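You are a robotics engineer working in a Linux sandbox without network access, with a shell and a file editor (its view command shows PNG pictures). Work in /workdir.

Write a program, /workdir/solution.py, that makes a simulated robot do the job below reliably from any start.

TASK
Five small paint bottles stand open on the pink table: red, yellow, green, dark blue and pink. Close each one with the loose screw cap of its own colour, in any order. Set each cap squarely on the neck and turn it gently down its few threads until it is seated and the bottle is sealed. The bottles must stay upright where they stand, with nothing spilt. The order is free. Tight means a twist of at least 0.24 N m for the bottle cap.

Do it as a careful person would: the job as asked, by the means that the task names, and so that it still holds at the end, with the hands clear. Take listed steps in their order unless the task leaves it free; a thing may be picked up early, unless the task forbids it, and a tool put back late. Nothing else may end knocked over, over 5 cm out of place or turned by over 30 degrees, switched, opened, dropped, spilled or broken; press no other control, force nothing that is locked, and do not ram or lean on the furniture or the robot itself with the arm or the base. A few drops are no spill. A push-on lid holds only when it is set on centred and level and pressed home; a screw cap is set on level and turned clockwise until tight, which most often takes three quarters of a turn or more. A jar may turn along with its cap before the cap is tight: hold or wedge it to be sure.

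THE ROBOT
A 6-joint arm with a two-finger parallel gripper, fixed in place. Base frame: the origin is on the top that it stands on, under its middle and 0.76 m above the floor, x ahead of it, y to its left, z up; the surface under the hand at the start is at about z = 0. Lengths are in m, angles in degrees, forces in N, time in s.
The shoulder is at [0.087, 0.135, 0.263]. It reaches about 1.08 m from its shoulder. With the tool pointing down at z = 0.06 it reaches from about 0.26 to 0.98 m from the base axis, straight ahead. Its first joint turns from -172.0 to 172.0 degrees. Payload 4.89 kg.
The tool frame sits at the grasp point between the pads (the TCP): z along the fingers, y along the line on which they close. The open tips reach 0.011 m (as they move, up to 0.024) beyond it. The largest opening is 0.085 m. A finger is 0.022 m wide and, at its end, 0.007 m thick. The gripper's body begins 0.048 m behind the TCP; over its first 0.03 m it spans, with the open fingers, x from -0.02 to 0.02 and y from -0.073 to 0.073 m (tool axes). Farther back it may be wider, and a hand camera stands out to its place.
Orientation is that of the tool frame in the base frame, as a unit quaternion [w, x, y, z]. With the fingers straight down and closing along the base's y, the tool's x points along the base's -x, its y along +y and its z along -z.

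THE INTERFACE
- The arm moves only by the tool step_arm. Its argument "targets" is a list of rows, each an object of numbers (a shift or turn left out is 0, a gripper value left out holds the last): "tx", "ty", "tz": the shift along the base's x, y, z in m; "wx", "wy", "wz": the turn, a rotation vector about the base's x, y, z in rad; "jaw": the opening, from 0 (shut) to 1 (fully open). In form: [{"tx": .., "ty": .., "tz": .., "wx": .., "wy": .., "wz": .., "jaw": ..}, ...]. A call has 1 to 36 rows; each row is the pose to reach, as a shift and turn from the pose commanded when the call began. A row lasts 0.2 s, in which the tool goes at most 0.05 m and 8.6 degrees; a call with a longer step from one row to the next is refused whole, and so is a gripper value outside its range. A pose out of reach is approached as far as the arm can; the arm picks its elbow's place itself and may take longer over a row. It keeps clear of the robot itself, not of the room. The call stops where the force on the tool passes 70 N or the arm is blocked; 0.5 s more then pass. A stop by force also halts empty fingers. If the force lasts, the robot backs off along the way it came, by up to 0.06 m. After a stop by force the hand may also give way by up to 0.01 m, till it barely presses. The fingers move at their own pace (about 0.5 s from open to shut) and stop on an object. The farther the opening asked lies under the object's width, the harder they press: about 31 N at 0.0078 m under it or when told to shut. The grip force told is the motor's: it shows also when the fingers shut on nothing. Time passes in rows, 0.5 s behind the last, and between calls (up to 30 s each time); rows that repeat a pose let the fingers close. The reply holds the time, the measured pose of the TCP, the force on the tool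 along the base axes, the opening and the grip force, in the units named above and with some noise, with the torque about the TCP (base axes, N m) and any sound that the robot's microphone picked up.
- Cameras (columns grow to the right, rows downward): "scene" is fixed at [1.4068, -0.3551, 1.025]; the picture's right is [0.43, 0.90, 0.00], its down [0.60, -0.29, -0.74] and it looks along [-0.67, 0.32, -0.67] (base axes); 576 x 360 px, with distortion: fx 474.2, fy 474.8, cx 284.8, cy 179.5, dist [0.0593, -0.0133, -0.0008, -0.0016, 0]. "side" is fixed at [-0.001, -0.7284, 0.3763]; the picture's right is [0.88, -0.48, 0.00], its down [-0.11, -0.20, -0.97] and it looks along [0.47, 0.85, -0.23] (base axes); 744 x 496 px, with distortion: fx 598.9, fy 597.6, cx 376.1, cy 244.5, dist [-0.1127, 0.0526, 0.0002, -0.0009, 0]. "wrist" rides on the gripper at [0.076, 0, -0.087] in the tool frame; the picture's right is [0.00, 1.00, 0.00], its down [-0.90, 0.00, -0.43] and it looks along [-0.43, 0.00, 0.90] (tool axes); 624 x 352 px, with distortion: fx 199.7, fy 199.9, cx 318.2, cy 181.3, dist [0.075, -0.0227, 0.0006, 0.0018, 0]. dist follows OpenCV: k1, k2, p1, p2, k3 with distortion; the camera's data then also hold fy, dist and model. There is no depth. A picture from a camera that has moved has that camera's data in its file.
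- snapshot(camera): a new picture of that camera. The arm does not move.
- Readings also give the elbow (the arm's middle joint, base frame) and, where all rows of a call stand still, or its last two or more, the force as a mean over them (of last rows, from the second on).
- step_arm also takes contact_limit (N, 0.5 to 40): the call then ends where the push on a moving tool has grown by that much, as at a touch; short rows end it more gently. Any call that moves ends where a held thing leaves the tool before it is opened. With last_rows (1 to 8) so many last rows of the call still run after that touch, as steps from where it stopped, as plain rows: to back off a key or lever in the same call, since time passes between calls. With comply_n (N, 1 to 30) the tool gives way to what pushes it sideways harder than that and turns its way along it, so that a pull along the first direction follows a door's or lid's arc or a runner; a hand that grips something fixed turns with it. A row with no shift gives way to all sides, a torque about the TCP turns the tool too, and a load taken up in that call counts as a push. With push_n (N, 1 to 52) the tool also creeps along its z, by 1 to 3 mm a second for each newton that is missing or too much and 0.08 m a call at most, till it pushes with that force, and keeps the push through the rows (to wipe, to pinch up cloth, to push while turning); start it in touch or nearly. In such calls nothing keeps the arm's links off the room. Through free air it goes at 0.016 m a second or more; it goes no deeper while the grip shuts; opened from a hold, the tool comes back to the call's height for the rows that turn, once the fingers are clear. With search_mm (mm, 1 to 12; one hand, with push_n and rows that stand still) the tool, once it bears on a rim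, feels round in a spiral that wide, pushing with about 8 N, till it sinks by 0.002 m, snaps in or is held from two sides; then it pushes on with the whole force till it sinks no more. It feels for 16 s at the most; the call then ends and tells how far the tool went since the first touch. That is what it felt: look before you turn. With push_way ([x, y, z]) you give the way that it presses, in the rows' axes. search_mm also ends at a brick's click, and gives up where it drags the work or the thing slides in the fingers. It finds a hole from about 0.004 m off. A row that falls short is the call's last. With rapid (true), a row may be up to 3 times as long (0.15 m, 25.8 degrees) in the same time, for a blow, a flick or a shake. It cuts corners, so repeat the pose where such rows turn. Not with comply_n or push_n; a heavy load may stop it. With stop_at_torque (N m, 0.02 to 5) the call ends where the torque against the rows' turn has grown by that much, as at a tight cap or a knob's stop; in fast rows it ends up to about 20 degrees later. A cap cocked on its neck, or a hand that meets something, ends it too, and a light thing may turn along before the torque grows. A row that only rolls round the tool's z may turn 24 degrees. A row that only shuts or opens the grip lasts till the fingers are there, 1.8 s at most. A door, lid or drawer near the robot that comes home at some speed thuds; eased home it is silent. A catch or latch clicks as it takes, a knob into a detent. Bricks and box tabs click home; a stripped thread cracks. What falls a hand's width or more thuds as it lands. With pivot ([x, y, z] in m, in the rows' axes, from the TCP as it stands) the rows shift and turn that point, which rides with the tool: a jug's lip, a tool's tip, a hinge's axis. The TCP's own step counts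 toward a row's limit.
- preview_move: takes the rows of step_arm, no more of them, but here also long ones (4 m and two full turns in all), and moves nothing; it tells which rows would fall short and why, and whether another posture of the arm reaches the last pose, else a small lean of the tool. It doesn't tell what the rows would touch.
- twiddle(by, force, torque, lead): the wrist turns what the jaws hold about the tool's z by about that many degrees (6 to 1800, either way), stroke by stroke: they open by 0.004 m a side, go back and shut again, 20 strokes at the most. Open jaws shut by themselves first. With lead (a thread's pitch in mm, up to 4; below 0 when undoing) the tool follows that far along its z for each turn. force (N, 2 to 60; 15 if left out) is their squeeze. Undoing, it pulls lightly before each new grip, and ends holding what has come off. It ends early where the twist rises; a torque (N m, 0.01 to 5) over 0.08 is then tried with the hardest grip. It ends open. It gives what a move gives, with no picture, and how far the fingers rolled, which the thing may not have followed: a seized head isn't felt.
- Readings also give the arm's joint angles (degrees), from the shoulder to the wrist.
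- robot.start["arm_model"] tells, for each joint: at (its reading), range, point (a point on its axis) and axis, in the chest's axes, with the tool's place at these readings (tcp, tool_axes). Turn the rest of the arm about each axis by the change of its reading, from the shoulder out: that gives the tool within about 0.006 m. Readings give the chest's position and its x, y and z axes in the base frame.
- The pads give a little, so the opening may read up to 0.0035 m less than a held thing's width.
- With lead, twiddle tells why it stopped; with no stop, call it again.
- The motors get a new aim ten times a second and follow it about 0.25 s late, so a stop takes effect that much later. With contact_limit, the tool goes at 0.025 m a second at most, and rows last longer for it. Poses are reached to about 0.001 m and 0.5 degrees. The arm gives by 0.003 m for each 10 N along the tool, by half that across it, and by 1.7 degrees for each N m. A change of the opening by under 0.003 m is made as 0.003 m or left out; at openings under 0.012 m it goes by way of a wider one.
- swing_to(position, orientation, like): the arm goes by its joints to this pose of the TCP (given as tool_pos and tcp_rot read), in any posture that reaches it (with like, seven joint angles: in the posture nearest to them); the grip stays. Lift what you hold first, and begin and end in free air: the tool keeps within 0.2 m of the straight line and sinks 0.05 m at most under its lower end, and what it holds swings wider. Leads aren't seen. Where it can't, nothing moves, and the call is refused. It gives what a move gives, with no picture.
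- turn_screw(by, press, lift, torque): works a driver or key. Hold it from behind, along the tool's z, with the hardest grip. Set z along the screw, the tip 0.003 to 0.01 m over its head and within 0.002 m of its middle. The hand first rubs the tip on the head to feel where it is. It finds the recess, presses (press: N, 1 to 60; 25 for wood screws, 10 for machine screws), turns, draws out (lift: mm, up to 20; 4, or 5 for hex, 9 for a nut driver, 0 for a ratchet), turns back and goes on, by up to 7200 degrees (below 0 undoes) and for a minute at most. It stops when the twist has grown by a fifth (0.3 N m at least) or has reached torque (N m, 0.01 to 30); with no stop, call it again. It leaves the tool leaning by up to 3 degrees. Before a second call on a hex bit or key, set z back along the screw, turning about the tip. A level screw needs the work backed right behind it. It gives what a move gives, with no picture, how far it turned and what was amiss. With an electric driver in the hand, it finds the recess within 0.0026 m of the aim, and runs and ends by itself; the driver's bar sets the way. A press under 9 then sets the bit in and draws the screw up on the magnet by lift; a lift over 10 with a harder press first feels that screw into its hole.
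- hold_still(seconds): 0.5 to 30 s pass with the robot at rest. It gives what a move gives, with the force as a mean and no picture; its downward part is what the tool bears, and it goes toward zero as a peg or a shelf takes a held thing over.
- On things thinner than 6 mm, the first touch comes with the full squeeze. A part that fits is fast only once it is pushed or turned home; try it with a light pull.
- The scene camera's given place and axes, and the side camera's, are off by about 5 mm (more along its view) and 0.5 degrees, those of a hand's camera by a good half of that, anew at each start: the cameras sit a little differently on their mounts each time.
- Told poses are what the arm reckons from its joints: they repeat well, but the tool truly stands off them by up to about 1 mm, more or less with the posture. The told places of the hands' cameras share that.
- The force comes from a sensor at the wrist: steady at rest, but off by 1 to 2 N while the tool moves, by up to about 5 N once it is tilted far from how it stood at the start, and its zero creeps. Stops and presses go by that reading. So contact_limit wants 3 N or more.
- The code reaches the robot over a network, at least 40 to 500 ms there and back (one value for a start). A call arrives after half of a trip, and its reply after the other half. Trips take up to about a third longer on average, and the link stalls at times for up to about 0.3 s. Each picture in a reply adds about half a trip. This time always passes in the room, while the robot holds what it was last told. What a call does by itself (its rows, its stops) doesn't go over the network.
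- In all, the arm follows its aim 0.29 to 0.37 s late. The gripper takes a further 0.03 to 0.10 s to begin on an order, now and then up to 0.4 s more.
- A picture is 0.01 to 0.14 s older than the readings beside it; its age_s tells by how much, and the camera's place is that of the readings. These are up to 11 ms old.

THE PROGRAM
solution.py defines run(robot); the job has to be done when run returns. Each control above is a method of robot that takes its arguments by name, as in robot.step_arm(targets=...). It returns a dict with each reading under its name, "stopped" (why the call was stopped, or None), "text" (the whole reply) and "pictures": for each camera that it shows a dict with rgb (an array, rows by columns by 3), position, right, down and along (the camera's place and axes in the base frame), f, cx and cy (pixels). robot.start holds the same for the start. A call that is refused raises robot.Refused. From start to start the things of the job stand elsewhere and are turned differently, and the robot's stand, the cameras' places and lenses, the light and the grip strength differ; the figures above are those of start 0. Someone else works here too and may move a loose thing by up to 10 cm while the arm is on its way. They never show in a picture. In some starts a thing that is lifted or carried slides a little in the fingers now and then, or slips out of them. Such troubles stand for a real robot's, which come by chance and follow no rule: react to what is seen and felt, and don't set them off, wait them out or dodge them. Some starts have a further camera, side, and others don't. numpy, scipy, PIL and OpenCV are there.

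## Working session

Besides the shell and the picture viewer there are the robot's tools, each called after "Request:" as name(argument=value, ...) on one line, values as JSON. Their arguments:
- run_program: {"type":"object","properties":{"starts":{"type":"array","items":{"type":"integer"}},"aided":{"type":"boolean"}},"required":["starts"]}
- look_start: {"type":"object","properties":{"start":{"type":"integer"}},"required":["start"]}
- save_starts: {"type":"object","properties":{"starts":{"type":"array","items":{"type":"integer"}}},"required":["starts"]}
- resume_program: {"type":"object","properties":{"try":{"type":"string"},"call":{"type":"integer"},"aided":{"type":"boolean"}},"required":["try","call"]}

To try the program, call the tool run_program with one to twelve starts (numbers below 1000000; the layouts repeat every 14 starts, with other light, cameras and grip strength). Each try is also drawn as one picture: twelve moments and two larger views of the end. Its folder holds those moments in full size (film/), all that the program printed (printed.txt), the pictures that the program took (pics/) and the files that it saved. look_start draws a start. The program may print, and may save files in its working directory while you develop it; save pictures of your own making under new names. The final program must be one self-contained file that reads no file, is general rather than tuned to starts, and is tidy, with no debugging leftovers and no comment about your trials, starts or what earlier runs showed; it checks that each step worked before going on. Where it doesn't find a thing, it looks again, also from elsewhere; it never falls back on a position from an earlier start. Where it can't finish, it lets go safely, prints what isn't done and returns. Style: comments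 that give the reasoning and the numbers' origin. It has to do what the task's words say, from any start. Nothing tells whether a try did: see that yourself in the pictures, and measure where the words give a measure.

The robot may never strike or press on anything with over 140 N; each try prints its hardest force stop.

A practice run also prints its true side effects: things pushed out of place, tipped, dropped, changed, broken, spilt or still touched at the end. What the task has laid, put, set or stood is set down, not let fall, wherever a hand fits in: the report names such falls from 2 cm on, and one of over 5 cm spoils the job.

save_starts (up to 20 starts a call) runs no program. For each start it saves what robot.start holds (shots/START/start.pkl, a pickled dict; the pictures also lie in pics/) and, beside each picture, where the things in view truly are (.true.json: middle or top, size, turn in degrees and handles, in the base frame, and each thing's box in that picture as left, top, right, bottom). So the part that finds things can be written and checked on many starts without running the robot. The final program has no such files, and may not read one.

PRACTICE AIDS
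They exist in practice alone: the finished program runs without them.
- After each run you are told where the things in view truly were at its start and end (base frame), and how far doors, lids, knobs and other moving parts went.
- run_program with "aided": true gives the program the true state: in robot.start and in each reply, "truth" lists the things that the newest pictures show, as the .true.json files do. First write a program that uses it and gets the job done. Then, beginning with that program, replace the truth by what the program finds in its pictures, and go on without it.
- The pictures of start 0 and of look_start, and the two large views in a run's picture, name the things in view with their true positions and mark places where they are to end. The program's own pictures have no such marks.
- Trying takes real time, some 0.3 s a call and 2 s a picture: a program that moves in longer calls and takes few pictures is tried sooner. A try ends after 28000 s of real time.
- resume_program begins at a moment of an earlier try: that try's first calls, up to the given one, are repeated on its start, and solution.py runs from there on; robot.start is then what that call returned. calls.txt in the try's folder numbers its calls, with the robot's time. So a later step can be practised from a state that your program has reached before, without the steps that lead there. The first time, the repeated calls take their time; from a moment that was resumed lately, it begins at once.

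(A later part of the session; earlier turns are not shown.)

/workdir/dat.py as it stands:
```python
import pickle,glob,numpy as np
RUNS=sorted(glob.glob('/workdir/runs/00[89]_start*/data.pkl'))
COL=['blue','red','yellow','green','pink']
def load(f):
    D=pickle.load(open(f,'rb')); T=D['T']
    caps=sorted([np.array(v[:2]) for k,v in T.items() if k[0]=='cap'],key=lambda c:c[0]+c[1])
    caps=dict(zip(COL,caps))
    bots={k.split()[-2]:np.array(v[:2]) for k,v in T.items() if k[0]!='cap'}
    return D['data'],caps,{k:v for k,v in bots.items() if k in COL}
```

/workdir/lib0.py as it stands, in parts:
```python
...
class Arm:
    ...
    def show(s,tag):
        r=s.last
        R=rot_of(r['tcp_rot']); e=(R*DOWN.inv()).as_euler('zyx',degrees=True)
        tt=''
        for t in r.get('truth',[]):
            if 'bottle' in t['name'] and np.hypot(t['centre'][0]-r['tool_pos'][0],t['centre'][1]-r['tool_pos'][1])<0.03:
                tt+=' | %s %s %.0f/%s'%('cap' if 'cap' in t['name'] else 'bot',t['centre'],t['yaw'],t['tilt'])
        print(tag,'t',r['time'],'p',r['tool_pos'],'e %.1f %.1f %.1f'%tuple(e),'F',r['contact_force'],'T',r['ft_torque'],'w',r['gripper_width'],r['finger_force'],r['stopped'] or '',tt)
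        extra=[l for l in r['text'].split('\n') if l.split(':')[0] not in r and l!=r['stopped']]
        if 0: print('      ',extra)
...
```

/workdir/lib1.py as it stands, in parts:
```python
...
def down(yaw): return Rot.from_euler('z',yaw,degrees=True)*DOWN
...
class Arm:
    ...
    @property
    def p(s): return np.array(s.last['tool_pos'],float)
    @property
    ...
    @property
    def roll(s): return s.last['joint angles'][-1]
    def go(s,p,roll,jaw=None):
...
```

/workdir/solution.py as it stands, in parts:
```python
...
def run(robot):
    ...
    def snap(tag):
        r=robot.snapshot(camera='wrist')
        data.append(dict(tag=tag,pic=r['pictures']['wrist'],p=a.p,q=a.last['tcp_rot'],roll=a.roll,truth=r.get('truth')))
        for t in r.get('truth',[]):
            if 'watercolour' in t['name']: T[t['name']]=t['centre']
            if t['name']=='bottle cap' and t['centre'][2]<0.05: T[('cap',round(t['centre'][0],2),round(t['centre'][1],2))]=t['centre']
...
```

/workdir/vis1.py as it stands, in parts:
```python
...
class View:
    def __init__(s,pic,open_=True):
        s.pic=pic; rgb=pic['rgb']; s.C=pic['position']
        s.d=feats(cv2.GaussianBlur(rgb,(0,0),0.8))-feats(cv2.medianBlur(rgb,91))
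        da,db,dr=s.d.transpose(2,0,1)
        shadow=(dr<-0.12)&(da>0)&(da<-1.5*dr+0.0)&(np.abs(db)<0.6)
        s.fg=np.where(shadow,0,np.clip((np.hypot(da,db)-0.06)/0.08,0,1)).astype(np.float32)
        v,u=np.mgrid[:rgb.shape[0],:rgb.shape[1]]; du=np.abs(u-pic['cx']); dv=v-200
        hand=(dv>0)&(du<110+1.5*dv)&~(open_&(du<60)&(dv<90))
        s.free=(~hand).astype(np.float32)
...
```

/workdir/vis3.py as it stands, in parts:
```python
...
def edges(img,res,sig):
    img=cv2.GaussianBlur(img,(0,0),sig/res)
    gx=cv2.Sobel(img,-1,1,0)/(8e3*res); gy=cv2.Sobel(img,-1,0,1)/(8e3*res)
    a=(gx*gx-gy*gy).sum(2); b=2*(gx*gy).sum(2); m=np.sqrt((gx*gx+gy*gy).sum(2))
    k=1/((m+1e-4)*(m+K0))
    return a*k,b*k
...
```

View /tmp/a.png

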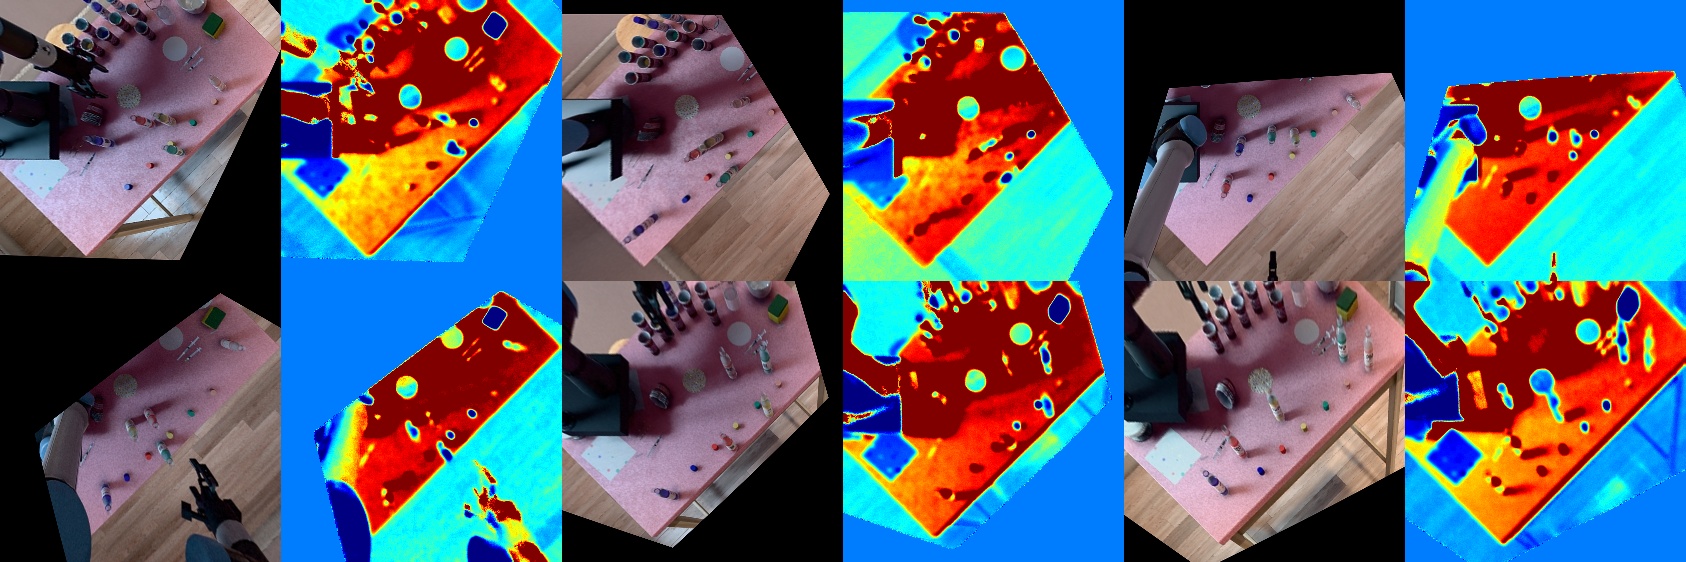

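```bash
cd /workdir; cat > core.py <<'E'
"""Close five open paint bottles, each with the screw cap of its own colour.

The wrist camera finds caps and bottles by their circular edges. Each cap is picked up, set on its
neck and run down with the fingers round it. A light bottle would spin long before the cap is
tight, so the last part of the turn is made with the shut fingertips pressing on the cap's top:
the table's friction then holds the bottle, and the wrist's torque sensor tells when it is tight.

Lengths are in m, forces in N, twists in N m and angles in degrees.
"""
import math
from dataclasses import dataclass

import cv2
import numpy as np
from scipy import ndimage
from scipy.spatial.transform import Rotation

# The arm, from robot.start["arm_model"].
AXIS = np.array([0.06, 0.0])    # where the first joint's axis stands
SIDE_OFFSET = 0.134             # of the tool from the plane in which the arm folds
SHOULDER_Z = 0.263
ARM_SPAN = 0.813                # upper arm and forearm, less 4 mm so that the elbow stays bent
WRIST_BACK, WRIST_UP = 0.100, 0.242     # from the TCP of an upright tool to the forearm's end
ROLL_LIMIT = 165                # the last joint ends at 175
CAMERA_X = 0.076                # the wrist camera's place along the tool's x
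FULL_OPENING = 0.085
TIP_REACH = 0.0236              # of the shut fingertips beyond the TCP

# The things' measures.
CAP_RADIUS, CAP_HEIGHT = 0.014, 0.016
BOTTLE_RADIUS, BOTTLE_HEIGHT = 0.021, 0.110
THREAD_START_Z = 0.1004         # of a cap's lower edge when it rests on the start of the thread
SEATED_TOP_Z = 0.114            # of a seated cap's top
PITCH = 0.004

# Heights of the TCP.
SURVEY_Z = 0.28
TRAVEL_Z = 0.17                 # a held cap then clears a closed bottle by 29 mm
LOOK_Z = 0.16
GRASP_Z = 0.027                 # the fingertips end 5 mm over the table

# The circular edges (radius, height) by which a thing is known from above: a cap's top; a bottle's
# shoulder, collar and open mouth; the shoulder and the cap's top of a closed one.
CIRCLES = {
    "cap": ((0.0136, CAP_HEIGHT),),
    "bottle": ((0.0208, 0.075), (0.0135, 0.096), (0.0102, BOTTLE_HEIGHT)),
    "closed bottle": ((0.0208, 0.075), (0.0136, SEATED_TOP_Z)),
}
# Shares of red, green and blue in each paint; the caps and the liquids have the same.
PAINTS = {
    "dark blue": (0.03, 0.04, 0.93),
    "red": (0.66, 0.16, 0.18),
    "yellow": (0.41, 0.38, 0.21),
    "green": (0.01, 0.51, 0.48),
    "pink": (0.42, 0.29, 0.29),
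}

TIGHT_TWIST = 0.24              # asked for by the task
PRESS_FORCE = 61                # the table holds about 0.006 N m per N; the arm stops at 70 N
ROUNDS = 5                      # tries for each bottle


class Setback(Exception):
    """A step did not work out; the bottle is tried again from a new look."""


@dataclass
class Thing:
    xy: np.ndarray
    colour: str
    score: float


# ---------------------------------------------------------------------------------- geometry

def polar(radius, azimuth):
    a = math.radians(azimuth)
    return AXIS + radius * np.array([math.cos(a), math.sin(a)])


def to_polar(xy):
    x, y = np.asarray(xy)[:2] - AXIS
    return math.hypot(x, y), math.degrees(math.atan2(y, x))


def heading(xy):
    """The first joint's angle with the tool over xy."""
    radius, azimuth = to_polar(xy)
    return azimuth - math.degrees(math.asin(SIDE_OFFSET / max(radius, SIDE_OFFSET)))


def lean_needed(xy, z):
    """The outward lean (rad) that brings a far place within reach; 0 for all others."""
    out = math.sqrt(max(to_polar(xy)[0] ** 2 - SIDE_OFFSET ** 2, 0))
    reach = WRIST_BACK + math.sqrt(ARM_SPAN ** 2 - (z + WRIST_UP - SHOULDER_Z) ** 2)
    return max(0.0, out - reach) / math.hypot(WRIST_BACK, WRIST_UP)


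def orientation(xy, z, roll):
    """The tool pointing down at this place, with the last joint at `roll`."""
    angles = (math.radians(heading(xy)), math.pi - lean_needed(xy, z), math.radians(roll))
    return Rotation.from_euler("ZYZ", angles)


def stand_for_camera(xy, z, roll):
    """Where the TCP has to be for the camera to look straight down on xy."""
    stand = np.array(xy, float)
    for _ in range(8):
        stand = xy - orientation(stand, z, roll).apply([CAMERA_X, 0, 0])[:2]
    return stand


def distance(a, b):
    return float(np.linalg.norm(np.asarray(a)[:2] - np.asarray(b)[:2]))


def hand_clearance(xy, roll, bottles):
    """The least gap between the hand, gripping a cap on the table at xy, and any bottle."""
    def from_box(p, x_from, x_to, half_y):
        return math.hypot(max(x_from - p[0], p[0] - x_to, 0), max(abs(p[1]) - half_y, 0))

    to_tool = orientation(xy, GRASP_Z, roll).inv()
    gap = 0.04                  # more than this is no better
    for bottle in bottles:
        p = to_tool.apply([*(bottle - xy), 0])
        gap = min(gap,
                  from_box(p, -0.02, 0.02, 0.073) - BOTTLE_RADIUS,      # fingers and knuckles
                  from_box(p, 0.0, 0.10, 0.045) - CAP_RADIUS)           # camera, at neck height
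    return gap


# ------------------------------------------------------------------------------------ vision

def nearest_paint(rgb):
    shares = rgb / max(float(rgb.sum()), 1.0)
    miss = {name: np.linalg.norm(shares - paint) for name, paint in PAINTS.items()}
    name = min(miss, key=miss.get)
    return name if miss[name] < 0.25 else None


def axis_around(centre, half, pitch):
    n = round(half / pitch)
    return centre + pitch * np.arange(-n, n + 1)


class View:
    """A wrist picture, which can be resampled onto any level plane."""

    def __init__(self, picture):
        self.picture = picture
        self.eye = np.array(picture["position"], float)
        self.axes = np.array([picture["right"], picture["down"], picture["along"]], float)
        self.rgb = np.asarray(picture["rgb"], np.float32)
        # The root evens out light and shade, the median the exposure.
        self.tone = np.sqrt(self.rgb)
        self.tone *= 2 / max(float(np.median(self.tone[:190])), 1.0)
        # The fingers, and a cap between them, fill a wedge from row 190 down.
        rows, columns = np.indices(self.rgb.shape[:2])
        hand = (rows > 190) & (np.abs(columns - picture["cx"]) < 95 + 1.5 * (rows - 190))
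        self.clear = (~hand).astype(np.float32)

    def on_plane(self, image, xs, ys, z, border=cv2.BORDER_REPLICATE):
        points = np.dstack([*np.meshgrid(xs, ys), np.full((len(ys), len(xs)), z)])
        q = (points - self.eye) @ self.axes.T
        x, y = (q[..., i] / np.maximum(q[..., 2], 1e-3) for i in (0, 1))
        k1, k2, p1, p2, k3 = self.picture["dist"]
        r2 = np.minimum(x * x + y * y, 3.2)     # the lens model holds only inside the picture
        gain = 1 + r2 * (k1 + r2 * (k2 + r2 * k3))
        u = self.picture["f"] * (x * gain + 2 * p1 * x * y + p2 * (r2 + 2 * x * x))
        v = self.picture["fy"] * (y * gain + 2 * p2 * x * y + p1 * (r2 + 2 * y * y))
        return cv2.remap(image, (u + self.picture["cx"]).astype(np.float32),
                         (v + self.picture["cy"]).astype(np.float32),
                         cv2.INTER_LINEAR, borderMode=border)

    def visible(self, xs, ys, z):
        return self.on_plane(self.clear, xs, ys, z, cv2.BORDER_CONSTANT)

    def colour_at(self, xy, z):
        xs, ys = (axis_around(c, 0.005, 0.001) for c in xy)
        return nearest_paint(self.on_plane(self.rgb, xs, ys, z).mean(axis=(0, 1)))

    def shows_table_near(self, xy):
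        """R B / G^2 is over 1.3 on the pink table, lit or shaded, and under 1.15 on the floor."""
        xs, ys = (axis_around(c, 0.07, 0.01) for c in xy)
        r, g, b = cv2.split(self.on_plane(cv2.blur(self.rgb, (7, 7)) + 8, xs, ys, 0.0))
        return np.mean((r * b > 1.25 * g * g) * self.visible(xs, ys, 0.0)) > 0.1

    def roundness(self, xs, ys, radius, z):
        """For each centre on the grid: how much of this circle lies along an edge (0 to 1)."""
        pitch = xs[1] - xs[0]
        width = max(0.0005, pitch / 2)
        image = cv2.GaussianBlur(self.on_plane(self.tone, xs, ys, z), (0, 0), 0.8 * width / pitch)
        gx, gy = (cv2.Sobel(image, -1, *d) / (8000 * pitch) for d in ((1, 0), (0, 1)))
        # Edge directions are taken as double angles, so light-to-dark counts like dark-to-light.
        # The table's grain makes steps of about 0.03 a mm; what is well above that counts fully.
        strength = np.sqrt((gx * gx + gy * gy).sum(axis=2))
        weight = 1 / ((strength + 1e-4) * (strength + 0.07))
        x, y = np.meshgrid(*[axis_around(0.0, radius + 3 * width, pitch)] * 2)
        ring = np.exp(-0.5 * ((np.hypot(x, y) - radius) / width) ** 2)
        ring = ring / ring.sum() * np.exp(2j * np.arctan2(y, x))
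        return (cv2.filter2D(weight * (gx * gx - gy * gy).sum(axis=2), -1, ring.real.copy())
                + cv2.filter2D(weight * 2 * (gx * gy).sum(axis=2), -1, ring.imag.copy()))

    def fit(self, circles, xy, reach):
        """The best common centre of the circles within `reach` of xy, and its worst circle's score."""
        pitch = 0.0005
        margin = round((BOTTLE_RADIUS + 0.003) / pitch)
        xs, ys = (axis_around(c, reach + margin * pitch, pitch) for c in xy)
        maps = np.array([self.roundness(xs, ys, *circle) for circle in circles])
        total = maps.sum(axis=0)
        inner = total[margin:-margin, margin:-margin]
        i, j = np.add(np.unravel_index(inner.argmax(), inner.shape), margin)

        def vertex(a, b, c):
            return pitch * np.clip(0.5 * (a - c) / min(a - 2 * b + c, -1e-9), -1, 1)

        centre = np.array([xs[j] + vertex(*total[i, j - 1:j + 2]),
                           ys[i] + vertex(*total[i - 1:i + 2, j])])
        return centre, float(maps[:, i, j].min())


def spot(views, kind):
    """Likely things of a kind in overlapping views, the likeliest first."""
    pitch, half = 0.0015, 170           # each view is used up to 0.25 m from under its eye
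    circles = CIRCLES[kind]
    top = circles[-1][1]
    cells = np.round(np.array([view.eye[:2] for view in views]) / pitch).astype(int)
    low, high = cells.min(axis=0) - half, cells.max(axis=0) + half + 1
    all_xs, all_ys = (pitch * np.arange(a, b) for a, b in zip(low, high))
    total, weights = np.zeros((2, len(all_ys), len(all_xs)), np.float32)
    best_weight, best_view = np.zeros_like(total), np.zeros(total.shape, int)
    for index, (view, cell) in enumerate(zip(views, cells - low)):
        columns, rows = (slice(c - half, c + half + 1) for c in cell)
        xs, ys = all_xs[columns], all_ys[rows]
        score = np.mean([view.roundness(xs, ys, *circle) for circle in circles], axis=0)
        # Steep views count most, as they show whole circles; the dilation forgives the 3 mm by
        # which the camera may sit off its told place.
        slant = np.hypot(*np.meshgrid(xs - view.eye[0], ys - view.eye[1])) / (view.eye[2] - top)
        weight = (np.clip((1.0 - slant) / 0.7, 0, 1)
                  * cv2.erode(view.visible(xs, ys, top), np.ones((13, 13))))
        total[rows, columns] += weight * cv2.dilate(score, np.ones((5, 5)))
        weights[rows, columns] += weight
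        best_view[rows, columns][weight > best_weight[rows, columns]] = index
        best_weight[rows, columns] = np.maximum(best_weight[rows, columns], weight)
    score = cv2.GaussianBlur(total / (weights + 0.2), (0, 0), 1.5)
    things = []
    for i, j in np.argwhere((score == ndimage.maximum_filter(score, 27)) & (score > 0.17)):
        xy = np.array([all_xs[j], all_ys[i]])
        things.append(Thing(xy, views[best_view[i, j]].colour_at(xy, min(top, 0.1)), score[i, j]))
    return sorted(things, key=lambda thing: -thing.score)


# --------------------------------------------------------------------------------------- arm

class Arm:
    """Moves of the tool, and the newest readings."""

    def __init__(self, robot):
        self.robot = robot
        self.state = robot.start

    @property
    def position(self):
        return np.array(self.state["tool_pos"], float)

    @property
    def rotation(self):
        w, x, y, z = self.state["tcp_rot"]
        return Rotation.from_quat([x, y, z, w])

    @property
    def roll(self):
        return self.state["joint angles"][-1]

    @property
    def force(self):
        return np.array(self.state.get("mean force", self.state["contact_force"]), float)

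    @property
    def twist(self):
        return self.state["ft_torque"][2]

    @property
    def holds_cap(self):
        """The pads give, so a cap reads up to 3.5 mm narrower than it is."""
        return 0.0235 < self.state["gripper_width"] < 0.030 and self.state["finger_force"] > 10

    def send(self, moves, opening=None, **options):
        """Run rows of (shift, turn); tells why the call stopped, or None."""
        rows = [dict(zip(("tx", "ty", "tz", "wx", "wy", "wz"), map(float, (*shift, *turn))))
                for shift, turn in moves]
        if opening is not None:
            for row in rows:
                row["jaw"] = opening / FULL_OPENING
        self.state = self.robot.step_arm(targets=rows, **options)
        return self.state["stopped"]

    def nudge(self, shift=(0, 0, 0), turn=(0, 0, 0), rows=1, rest=0, **options):
        """An even move in `rows` rows, and `rest` more rows at its end."""
        parts = [min(1.0, (i + 1) / rows) for i in range(rows + rest)]
        return self.send([(np.multiply(shift, p), np.multiply(turn, p)) for p in parts], **options)

    def grip(self, opening):
        self.nudge(rest=3, opening=opening)

    def descend(self, z):
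        """Go straight down to z in short rows; True if something was touched on the way."""
        drop = self.position[2] - z
        rows = min(36, max(1, math.ceil(drop / 0.002)))
        return self.nudge((0, 0, -drop), rows=rows, contact_limit=4) is not None

    def rise(self, z=TRAVEL_Z):
        lift = z - self.position[2]
        if lift > 0.012:
            self.nudge((0, 0, lift), rows=math.ceil(lift / 0.025))

    def travel(self, xy, z, roll, opening=None):
        """Swing round the first joint's axis, so that the way never cuts across the base."""
        begin = np.array([*to_polar(self.position), self.position[2], self.roll])
        change = np.array([*to_polar(xy), z, roll]) - begin
        length = np.linalg.norm(change[:3] * (1, math.radians(begin[0] + max(change[0], 0)), 1))
        turn = abs(heading(xy) - heading(self.position)) + abs(change[3])
        count = max(2, math.ceil(length / 0.035), math.ceil(turn / 6.5))
        poses = []
        for i in [*range(1, count + 1), count]:
            radius, azimuth, height, angle = begin + change * i / count
            place = polar(radius, azimuth)
            poses.append((np.array([*place, height]), orientation(place, height, angle)))
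        origin = (self.position, self.rotation)
        for first in range(0, len(poses), 24):      # 24 rows turn less than half a turn
            part = poses[first:first + 24]
            moves = [(p - origin[0], (r * origin[1].inv()).as_rotvec()) for p, r in part]
            stopped = self.send(moves, opening)
            if stopped:
                raise Setback(f"a move was cut short ({stopped})")
            origin = part[-1]

    def settle(self, xy, z, roll):
        """Travel, then work off what is left of the error: the arm arrives within about 1 mm."""
        self.travel(xy, z, roll)
        for _ in range(4):
            miss = np.array([*xy, z]) - self.position
            if np.linalg.norm(miss[:2]) < 0.0004:
                return
            self.nudge(miss, (orientation(xy, z, roll) * self.rotation.inv()).as_rotvec(), rest=1)
        if distance(xy, self.position) > 0.002:
            raise Setback("the place is out of reach")

    def look(self):
        return View(self.robot.snapshot(camera="wrist")["pictures"]["wrist"])


# ----------------------------------------------------------------------------------- finding

class Finder:
    """Keeps track of where things probably are, and measures them from straight above."""

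    def __init__(self, arm):
        self.arm = arm
        self.hints = {"cap": [], "bottle": []}
        self.closed = {}            # colour -> place of a bottle that has its cap on
        self.camera_error = {}      # kind -> how far off things of that height appear, in tool axes

    def bottles(self):
        """The places of all that may be a bottle."""
        return [hint.xy for hint in self.hints["bottle"]] + list(self.closed.values())

    def survey(self, around=None, shift=0.0):
        """Look over the table in front of the robot, or only round one place.

        The views lie on arcs 0.18 m apart and 0.2 m from each other, so that each place is seen
        from several. An outer one is taken only if an earlier one shows the table going on there.
        """
        views = []
        self.arm.rise()
        for arc, radius in enumerate((0.34, 0.52, 0.70, 0.87)):
            count = math.ceil(math.radians(120) * (radius - 0.04) / 0.2) + 1
            azimuths = np.linspace(35, -85, count) + shift * 120 / (count - 1)
            for azimuth in azimuths[::-1] if arc % 2 else azimuths:
                middle = polar(radius - 0.03, azimuth)
                if around is not None:
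                    wanted = distance(middle, around) < 0.23
                else:
                    wanted = arc == 0 or any(view.shows_table_near(middle) for view in views)
                if wanted:
                    stand = polar(radius, azimuth)
                    self.arm.travel(stand, SURVEY_Z, heading(stand) - azimuth)
                    views.append(self.arm.look())
        for kind, old in self.hints.items():
            new = [thing for thing in (spot(views, kind) if views else [])
                   if 0.24 < to_polar(thing.xy)[0] < 0.99]
            if around is not None:
                new = ([thing for thing in new if distance(thing.xy, around) < 0.15]
                       + [thing for thing in old if distance(thing.xy, around) >= 0.15])
            self.hints[kind] = new

    def view_from_above(self, kind, xy, roll):
        """The thing near xy as it appears, with its colour and score; and the tool's level axes."""
        self.arm.rise()
        self.arm.travel(stand_for_camera(xy, LOOK_Z, roll), LOOK_Z, roll)
        view = self.arm.look()
        centre, score = view.fit(CIRCLES[kind], view.eye[:2], 0.025)
        colour = view.colour_at(centre, CIRCLES[kind][-1][1])
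        return Thing(centre, colour, score), self.arm.rotation.as_matrix()[:2, :2]

    def calibrate(self, kind, xy):
        """The camera sits some mm off its told place. That error turns with the tool, so it is half
        the difference between two views from opposite sides."""
        if lean_needed(stand_for_camera(xy, LOOK_Z, 90), LOOK_Z) > math.radians(1):
            return
        roll = math.copysign(90, self.arm.roll)
        first, axes = self.view_from_above(kind, xy, roll)
        second, _ = self.view_from_above(kind, xy, -roll)
        error = axes.T @ (first.xy - second.xy) / 2
        if min(first.score, second.score) > 0.3 and np.linalg.norm(error) < 0.009:
            self.camera_error[kind] = error

    def measure(self, kind, xy, roll):
        """The thing of this kind near xy, seen with the camera right over it; or None."""
        for _ in range(3):
            thing, axes = self.view_from_above(kind, xy, roll)
            off_middle = distance(thing.xy, xy)
            if thing.score < (0.3 if off_middle < 0.005 else 0.15):
                return None
            seen_at = thing.xy
            errors = self.camera_error
            thing.xy = seen_at - axes @ errors.get(kind, next(iter(errors.values()), np.zeros(2)))
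            if distance(thing.xy, xy) < 0.004:
                return thing
            xy = thing.xy
        return None

    def find(self, kind, colour, roll_for):
        """Measure the thing afresh; `roll_for(xy)` gives the roll to look with.

        If it is not where it was last seen, look round there, then over the whole table.
        """
        lost_at = None
        for search in ("known places", "nearby", "everywhere"):
            if search == "nearby" and lost_at is not None:
                self.survey(around=lost_at)
            elif search == "everywhere":
                self.survey(shift=np.random.uniform(-0.5, 0.5))
            hints = [hint for hint in self.hints[kind] if hint.colour == colour]
            # From afar, a bottle's mouth also passes for a cap.
            others = self.bottles() if kind == "cap" else self.closed.values()
            hints = [hint for hint in hints if all(distance(hint.xy, o) > 0.03 for o in others)]
            for hint in sorted(hints, key=lambda hint: -hint.score)[:3]:
                thing = self.measure(kind, hint.xy, roll_for(hint.xy))
                if thing and thing.colour == colour and kind not in self.camera_error:
                    self.calibrate(kind, thing.xy)
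                    thing = self.measure(kind, thing.xy, roll_for(thing.xy))
                self.hints[kind] = [other for other in self.hints[kind] if other is not hint]
                if thing:
                    thing.score += 1        # measured things rank before guesses
                    self.hints[kind].append(thing)
                    if thing.colour == colour:
                        return thing.xy
                elif lost_at is None:
                    lost_at = hint.xy
        raise Setback(f"the {kind} was not found")


# --------------------------------------------------------------------------------------- job

class Job:
    OPENING = 0.05              # 11 mm of room on each side of a cap
    FIRST_ROLL = -160           # a rising roll turns clockwise, so a cap is set on at the low end
    RUN_DOWN = 216              # the thread runs free for 240 degrees

    def __init__(self, robot):
        self.arm = Arm(robot)
        self.finder = Finder(self.arm)
        self.picked_at = None

    def close(self, colour):
        if colour not in self.finder.closed:
            self.find_bottle(colour)
            cap_in_hand = self.pick_cap(colour)
            bottle = self.find_bottle(colour)
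            self.set_on(bottle, cap_in_hand)
            self.run_down(colour, bottle)
        self.tighten(self.find_closed(colour))
        self.find_closed(colour)

    def find_bottle(self, colour):
        return self.finder.find("bottle", colour, lambda xy: self.FIRST_ROLL)

    def find_closed(self, colour):
        thing = self.finder.measure("closed bottle", self.finder.closed[colour], self.FIRST_ROLL)
        if thing is None or thing.colour != colour:
            raise Setback("the bottle is not seen standing with its cap on")
        self.finder.closed[colour] = thing.xy
        return thing.xy

    def grasp_roll(self, xy):
        """The roll that keeps the hand farthest from the bottles; of equal ones, the lowest."""
        bottles = self.finder.bottles()
        return max(range(self.FIRST_ROLL, ROLL_LIMIT, 5),
                   key=lambda roll: round(hand_clearance(xy, roll, bottles), 3))

    def pick_cap(self, colour):
        """Take the cap; gives the middle of its lower edge in the tool frame."""
        arm = self.arm
        arm.grip(self.OPENING)
        xy = self.finder.find("cap", colour, self.grasp_roll)
        roll = self.grasp_roll(xy)
        if hand_clearance(xy, roll, self.finder.bottles()) < 0.003:
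            raise Setback("there is no room for the hand at the cap")
        arm.settle(xy, LOOK_Z, roll)
        if arm.descend(GRASP_Z + 0.025):
            raise Setback("something is in the way to the cap")
        arm.settle(xy, GRASP_Z + 0.025, roll)
        if arm.descend(GRASP_Z):
            raise Setback("the fingers came down on something")
        arm.grip(0.0)
        if not arm.holds_cap:
            raise Setback("the cap was missed")
        self.picked_at = (xy, roll)
        cap = arm.rotation.inv().apply(np.array([*xy, 0]) - arm.position)
        cap[1] = 0                  # the fingers have centred it between them
        arm.rise()
        if not arm.holds_cap:
            raise Setback("the cap slipped out")
        return cap

    def set_on(self, bottle, cap):
        arm = self.arm
        z = BOTTLE_HEIGHT + cap[2] + 0.008
        xy = bottle - orientation(bottle, z, self.FIRST_ROLL).apply(cap)[:2]
        arm.travel(xy, LOOK_Z, self.FIRST_ROLL)
        arm.settle(xy, z, self.FIRST_ROLL)
        if not arm.holds_cap:
            raise Setback("the cap slipped out")
        if not arm.descend(THREAD_START_Z + cap[2] - 0.006):
            raise Setback("no bottle was felt under the cap")
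        if arm.position[2] - cap[2] > THREAD_START_Z + 0.005:
            raise Setback("the cap did not slip over the neck")

    def run_down(self, colour, bottle):
        """Turn the cap down its free thread. A push of 15 N keeps the bottle from turning along."""
        arm = self.arm
        arm.nudge(rest=7, push_n=15)
        height = arm.position[2]
        axis = arm.rotation.apply([0, 0, 1])
        for _ in range(2):
            arm.nudge(turn=axis * math.radians(self.RUN_DOWN / 2), rows=18, push_n=15)
        sunk = height - arm.position[2]
        arm.nudge(rest=6, push_n=1)
        if sunk < 0.5 * PITCH * self.RUN_DOWN / 360:
            raise Setback("the thread did not take")
        self.picked_at = None
        self.finder.closed[colour] = bottle
        arm.grip(self.OPENING)
        arm.rise()

    def tighten(self, bottle):
        arm = self.arm
        z = SEATED_TOP_Z + TIP_REACH
        tip = orientation(bottle, z + 0.01, self.FIRST_ROLL).apply([0, 0, TIP_REACH])
        arm.grip(0.0)
        arm.travel(bottle - tip[:2], LOOK_Z, self.FIRST_ROLL)
        arm.settle(bottle - tip[:2], z + 0.01, self.FIRST_ROLL)
        twists = []
        for _ in range(4):
            arm.nudge(rest=2)
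            twists.append(arm.twist)
        zero_twist, zero_force = np.mean(twists), arm.force
        place, axis = arm.position[:2], arm.rotation.apply([0, 0, 1])
        if not arm.descend(z - 0.005) or arm.position[2] > z + 0.005:
            raise Setback("the cap's top is not at a seated cap's height")

        def centring():
            force = arm.force - zero_force
            shift = np.array([*(place - arm.position[:2] + 0.0004 * force[:2]), 0])
            return shift, np.cross(arm.rotation.apply([0, 0, 1]), axis), force[2]

        total_shift, total_turn, depth = np.zeros(3), np.zeros(3), 0.0
        arm.nudge(rest=2)
        first_push = centring()[2]
        for goal in (10, 18, 28, 40, 52, PRESS_FORCE, PRESS_FORCE, PRESS_FORCE):
            shift, turn, push = centring()
            give = np.clip(depth / max(push - first_push, 1), 0.00015, 0.001) if depth > 0.002 else 0.0003
            step = (goal - push) * give
            total_shift += shift
            total_turn += turn
            ahead = step / depth if depth > 0.004 else 0.0
            shift = shift + ahead * total_shift - (0, 0, step)
            turn = turn + ahead * total_turn
            total_shift *= 1 + ahead
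            total_turn *= 1 + ahead
            depth += step
            if arm.nudge(shift, turn, rows=3, rest=3):
                raise Setback("the press on the cap was cut short")
        twists = []
        while len(twists) < 30 and not (len(twists) >= 3 and min(twists[-3:]) > TIGHT_TWIST + 0.03):
            if arm.nudge(turn=axis * math.radians(4), rows=2):
                raise Setback("the turn of the cap was cut short")
            twists.append(arm.twist - zero_twist)
        arm.nudge(np.array([0, 0, depth]) - total_shift, -total_turn, rows=8, rest=1)
        arm.rise()
        if np.median(twists[-3:]) < TIGHT_TWIST:
            raise Setback("the cap did not get tight")

    def recover(self):
        """Get back up to free air; a cap that is still in the fingers is set down where it lay."""
        arm = self.arm
        arm.rise()
        if arm.holds_cap and self.picked_at:
            xy, roll = self.picked_at
            arm.travel(xy, TRAVEL_Z, roll)
            arm.descend(GRASP_Z - 0.003)
            arm.grip(self.OPENING)
            arm.rise()
        self.picked_at = None


def run(robot):
    job = Job(robot)
    job.finder.survey()
    undone = dict.fromkeys(PAINTS, "not tried")
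    for _ in range(ROUNDS):
        for colour in list(undone):
            try:
                job.close(colour)
                del undone[colour]
                print(f"The {colour} bottle is closed and tight.")
            except (Setback, robot.Refused) as setback:
                undone[colour] = setback
                print(f"Setback at the {colour} bottle: {setback}.")
                job.recover()
    job.arm.rise(SURVEY_Z)
    for colour, reason in undone.items():
        print(f"Not done: the {colour} bottle ({reason}).")
E
cat > shim.py <<'E'


# ---- development logging
import sys as _sys, pickle as _pickle, traceback as _tb
_LOG=open('log.txt','w'); _PICS=[]
def _log(*a): print(*a,file=_LOG,flush=True)
_print=print
def print(*a,**k):
    if 'file' not in k: _print('>>',*a,file=_LOG,flush=True)
    _print(*a,**k)
def _where():
    return '/'.join(f.name for f in _tb.extract_stack()[:-2] if f.name in dir(Job)+dir(Finder)+['descend','settle','grip','rise','travel'] and f.name!='close')
class _Robot:
    def __init__(s,r): s.r=r; s.start=r.start; s.Refused=r.Refused; s.n=0; s.last=r.start
    def step_arm(s,**k):
        r=s.r.step_arm(**k); s.n+=1; s.last=r
        w,x,y,z=r['tcp_rot']; ax=Rotation.from_quat([x,y,z,w]).apply([0,0,1]); tt=''
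        for t in r.get('truth') or []:
            if 'bottle' in t['name'] and np.hypot(t['centre'][0]-r['tool_pos'][0],t['centre'][1]-r['tool_pos'][1])<0.03:
                tt+=' | %s %s %.0f/%s'%('cap' if 'cap' in t['name'] else 'bot',t['centre'],t['yaw'],t['tilt'])
        extra=[l for l in r['text'].split('\n') if any(q in l.lower() for q in ('sound','heard','click','thud','crack'))]
        L=k['targets'][-1]
        _log(s.n,_where(),'t',r['time'],'d[%.1f %.1f %.1f]'%tuple(1e3*L[q] for q in('tx','ty','tz')),r['tool_pos'],'lean %.1f %.1f'%tuple(np.degrees(ax[:2])),'roll',r['joint angles'][-1],'F',r.get('mean force',r['contact_force']),'T',r['ft_torque'],'w',r['gripper_width'],r['finger_force'],(r['stopped'] or '')[:70],tt,*extra)
        return r
    def snapshot(s,**k):
        r=s.r.snapshot(**k); s.n+=1
        _PICS.append(dict(n=s.n,where=_where(),pic=r['pictures']['wrist'],p=s.last['tool_pos'],q=s.last['tcp_rot'],truth=r.get('truth')))
        _log(s.n,_where(),'SNAP',len(_PICS))
        return r
_fit=View.fit
def _fit2(s,c,xy,reach):
    o=_fit(s,c,xy,reach); _log('   fit',len(c),np.round(o[0],4),'%.2f'%o[1],s.colour_at(o[0],c[-1][1])); return o
View.fit=_fit2
_spot=spot
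def spot(v,k):
    o=_spot(v,k); _log('   spot',k,len(v),'; '.join('%s %.2f %s'%(t.colour,t.score,np.round(t.xy,3)) for t in o[:14])); return o
_run=run
def run(robot):
    try: _run(_Robot(robot))
    finally: _pickle.dump(_PICS,open('pics.pkl','wb'))
E
cat core.py shim.py > solution.py
python3 - <<'E'
import sys; sys.path.insert(0,'/workdir')
from core import *; import lib1
for xy,roll in (((0.5,0.1),30),((0.3,-0.4),-160)):
    print((orientation(xy,0.1,roll)*lib1.down(lib1.heading(xy)-roll).inv()).magnitude())
print(np.degrees(lean_needed((0.975,0.139),0.145)), orientation((0.975,0.139),0.145,-160).apply([0,0,1]))
from dat import *
import time
D,caps,bots=load(RUNS[2]); t=time.time()
V=[View(d['pic']) for d in D if d['tag'][0]=='survey']
for k in ('cap','bottle'): print([(t.colour,round(float(t.score),2),t.xy.round(3)) for t in spot(V,k)[:10]])
print(time.time()-t,caps,bots)
for kind in ('cap','bottle'):
  S=[]
  for f in RUNS:
    D,caps,bots=load(f)
    for k in COL:
        c=(bots if kind=='bottle' else caps)[k]
        for d in D:
            if d['tag'][0]=='top' and np.linalg.norm(d['tag'][3]-c)<0.003:
                v=View(d['pic']); p,s=v.fit(CIRCLES[kind],v.eye[:2],0.025); S.append(s); 
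                if k not in v.colour_at(p,CIRCLES[kind][-1][1]) or distance(p,c)>0.008: print('bad',f,k)
  print(kind,np.sort(S)[:10].round(2))
E
```

```text
1.6529836499704674e-16
2.535772158592562e-16
2.68212603625704 [ 4.67941371e-02  2.55603434e-04 -9.98904522e-01]
[('dark blue', 0.66, array([ 0.41 , -0.339])), ('green', 0.65, array([ 0.728, -0.021])), ('red', 0.52, array([ 0.514, -0.232])), ('yellow', 0.52, array([ 0.62 , -0.128])), ('pink', 0.44, array([0.832, 0.084])), ('dark blue', 0.39, array([ 0.32 , -0.112])), ('red', 0.34, array([ 0.507, -0.036])), ('red', 0.34, array([0.214, 0.267])), ('dark blue', 0.28, array([0.334, 0.398])), ('green', 0.28, array([0.177, 0.37 ]))]
[('dark blue', 0.48, array([ 0.316, -0.124])), ('red', 0.47, array([ 0.516, -0.027])), ('yellow', 0.31, array([ 0.618, -0.016])), ('red', 0.29, array([0.219, 0.244])), ('green', 0.28, array([ 0.736, -0.002])), ('dark blue', 0.24, array([ 0.399, -0.347])), ('pink', 0.23, array([ 0.656, -0.164])), ('pink', 0.22, array([0.813, 0.075])), ('pink', 0.22, array([0.867, 0.154])), (None, 0.21, array([0.51 , 0.374]))]
5.410779237747192 {'blue': array([ 0.41 , -0.339]), 'red': array([ 0.516, -0.233]), 'yellow': array([ 0.622, -0.127]), 'green': array([ 0.728, -0.021]), 'pink': array([0.834, 0.085])} {'green': array([ 0.665, -0.165]), 'red': array([ 0.516, -0.028]), 'yellow': array([ 0.619, -0.016]), 'blue': array([ 0.317, -0.125]), 'pink': array([0.868, 0.156])}
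cap [0.58 0.61 0.62 0.62 0.63 0.64 0.64 0.65 0.65 0.65]
bad /workdir/runs/009_start34/data.pkl blue
bottle [0.31 0.33 0.36 0.36 0.36 0.38 0.39 0.4  0.4  0.4 ]
```

```bash
cd /workdir; cat core.py shim.py > solution.py; cat >> solution.py <<'E'
def _run(robot):
    job=Job(robot); job.finder.survey()
E
echo ok
```

```text
ok
```

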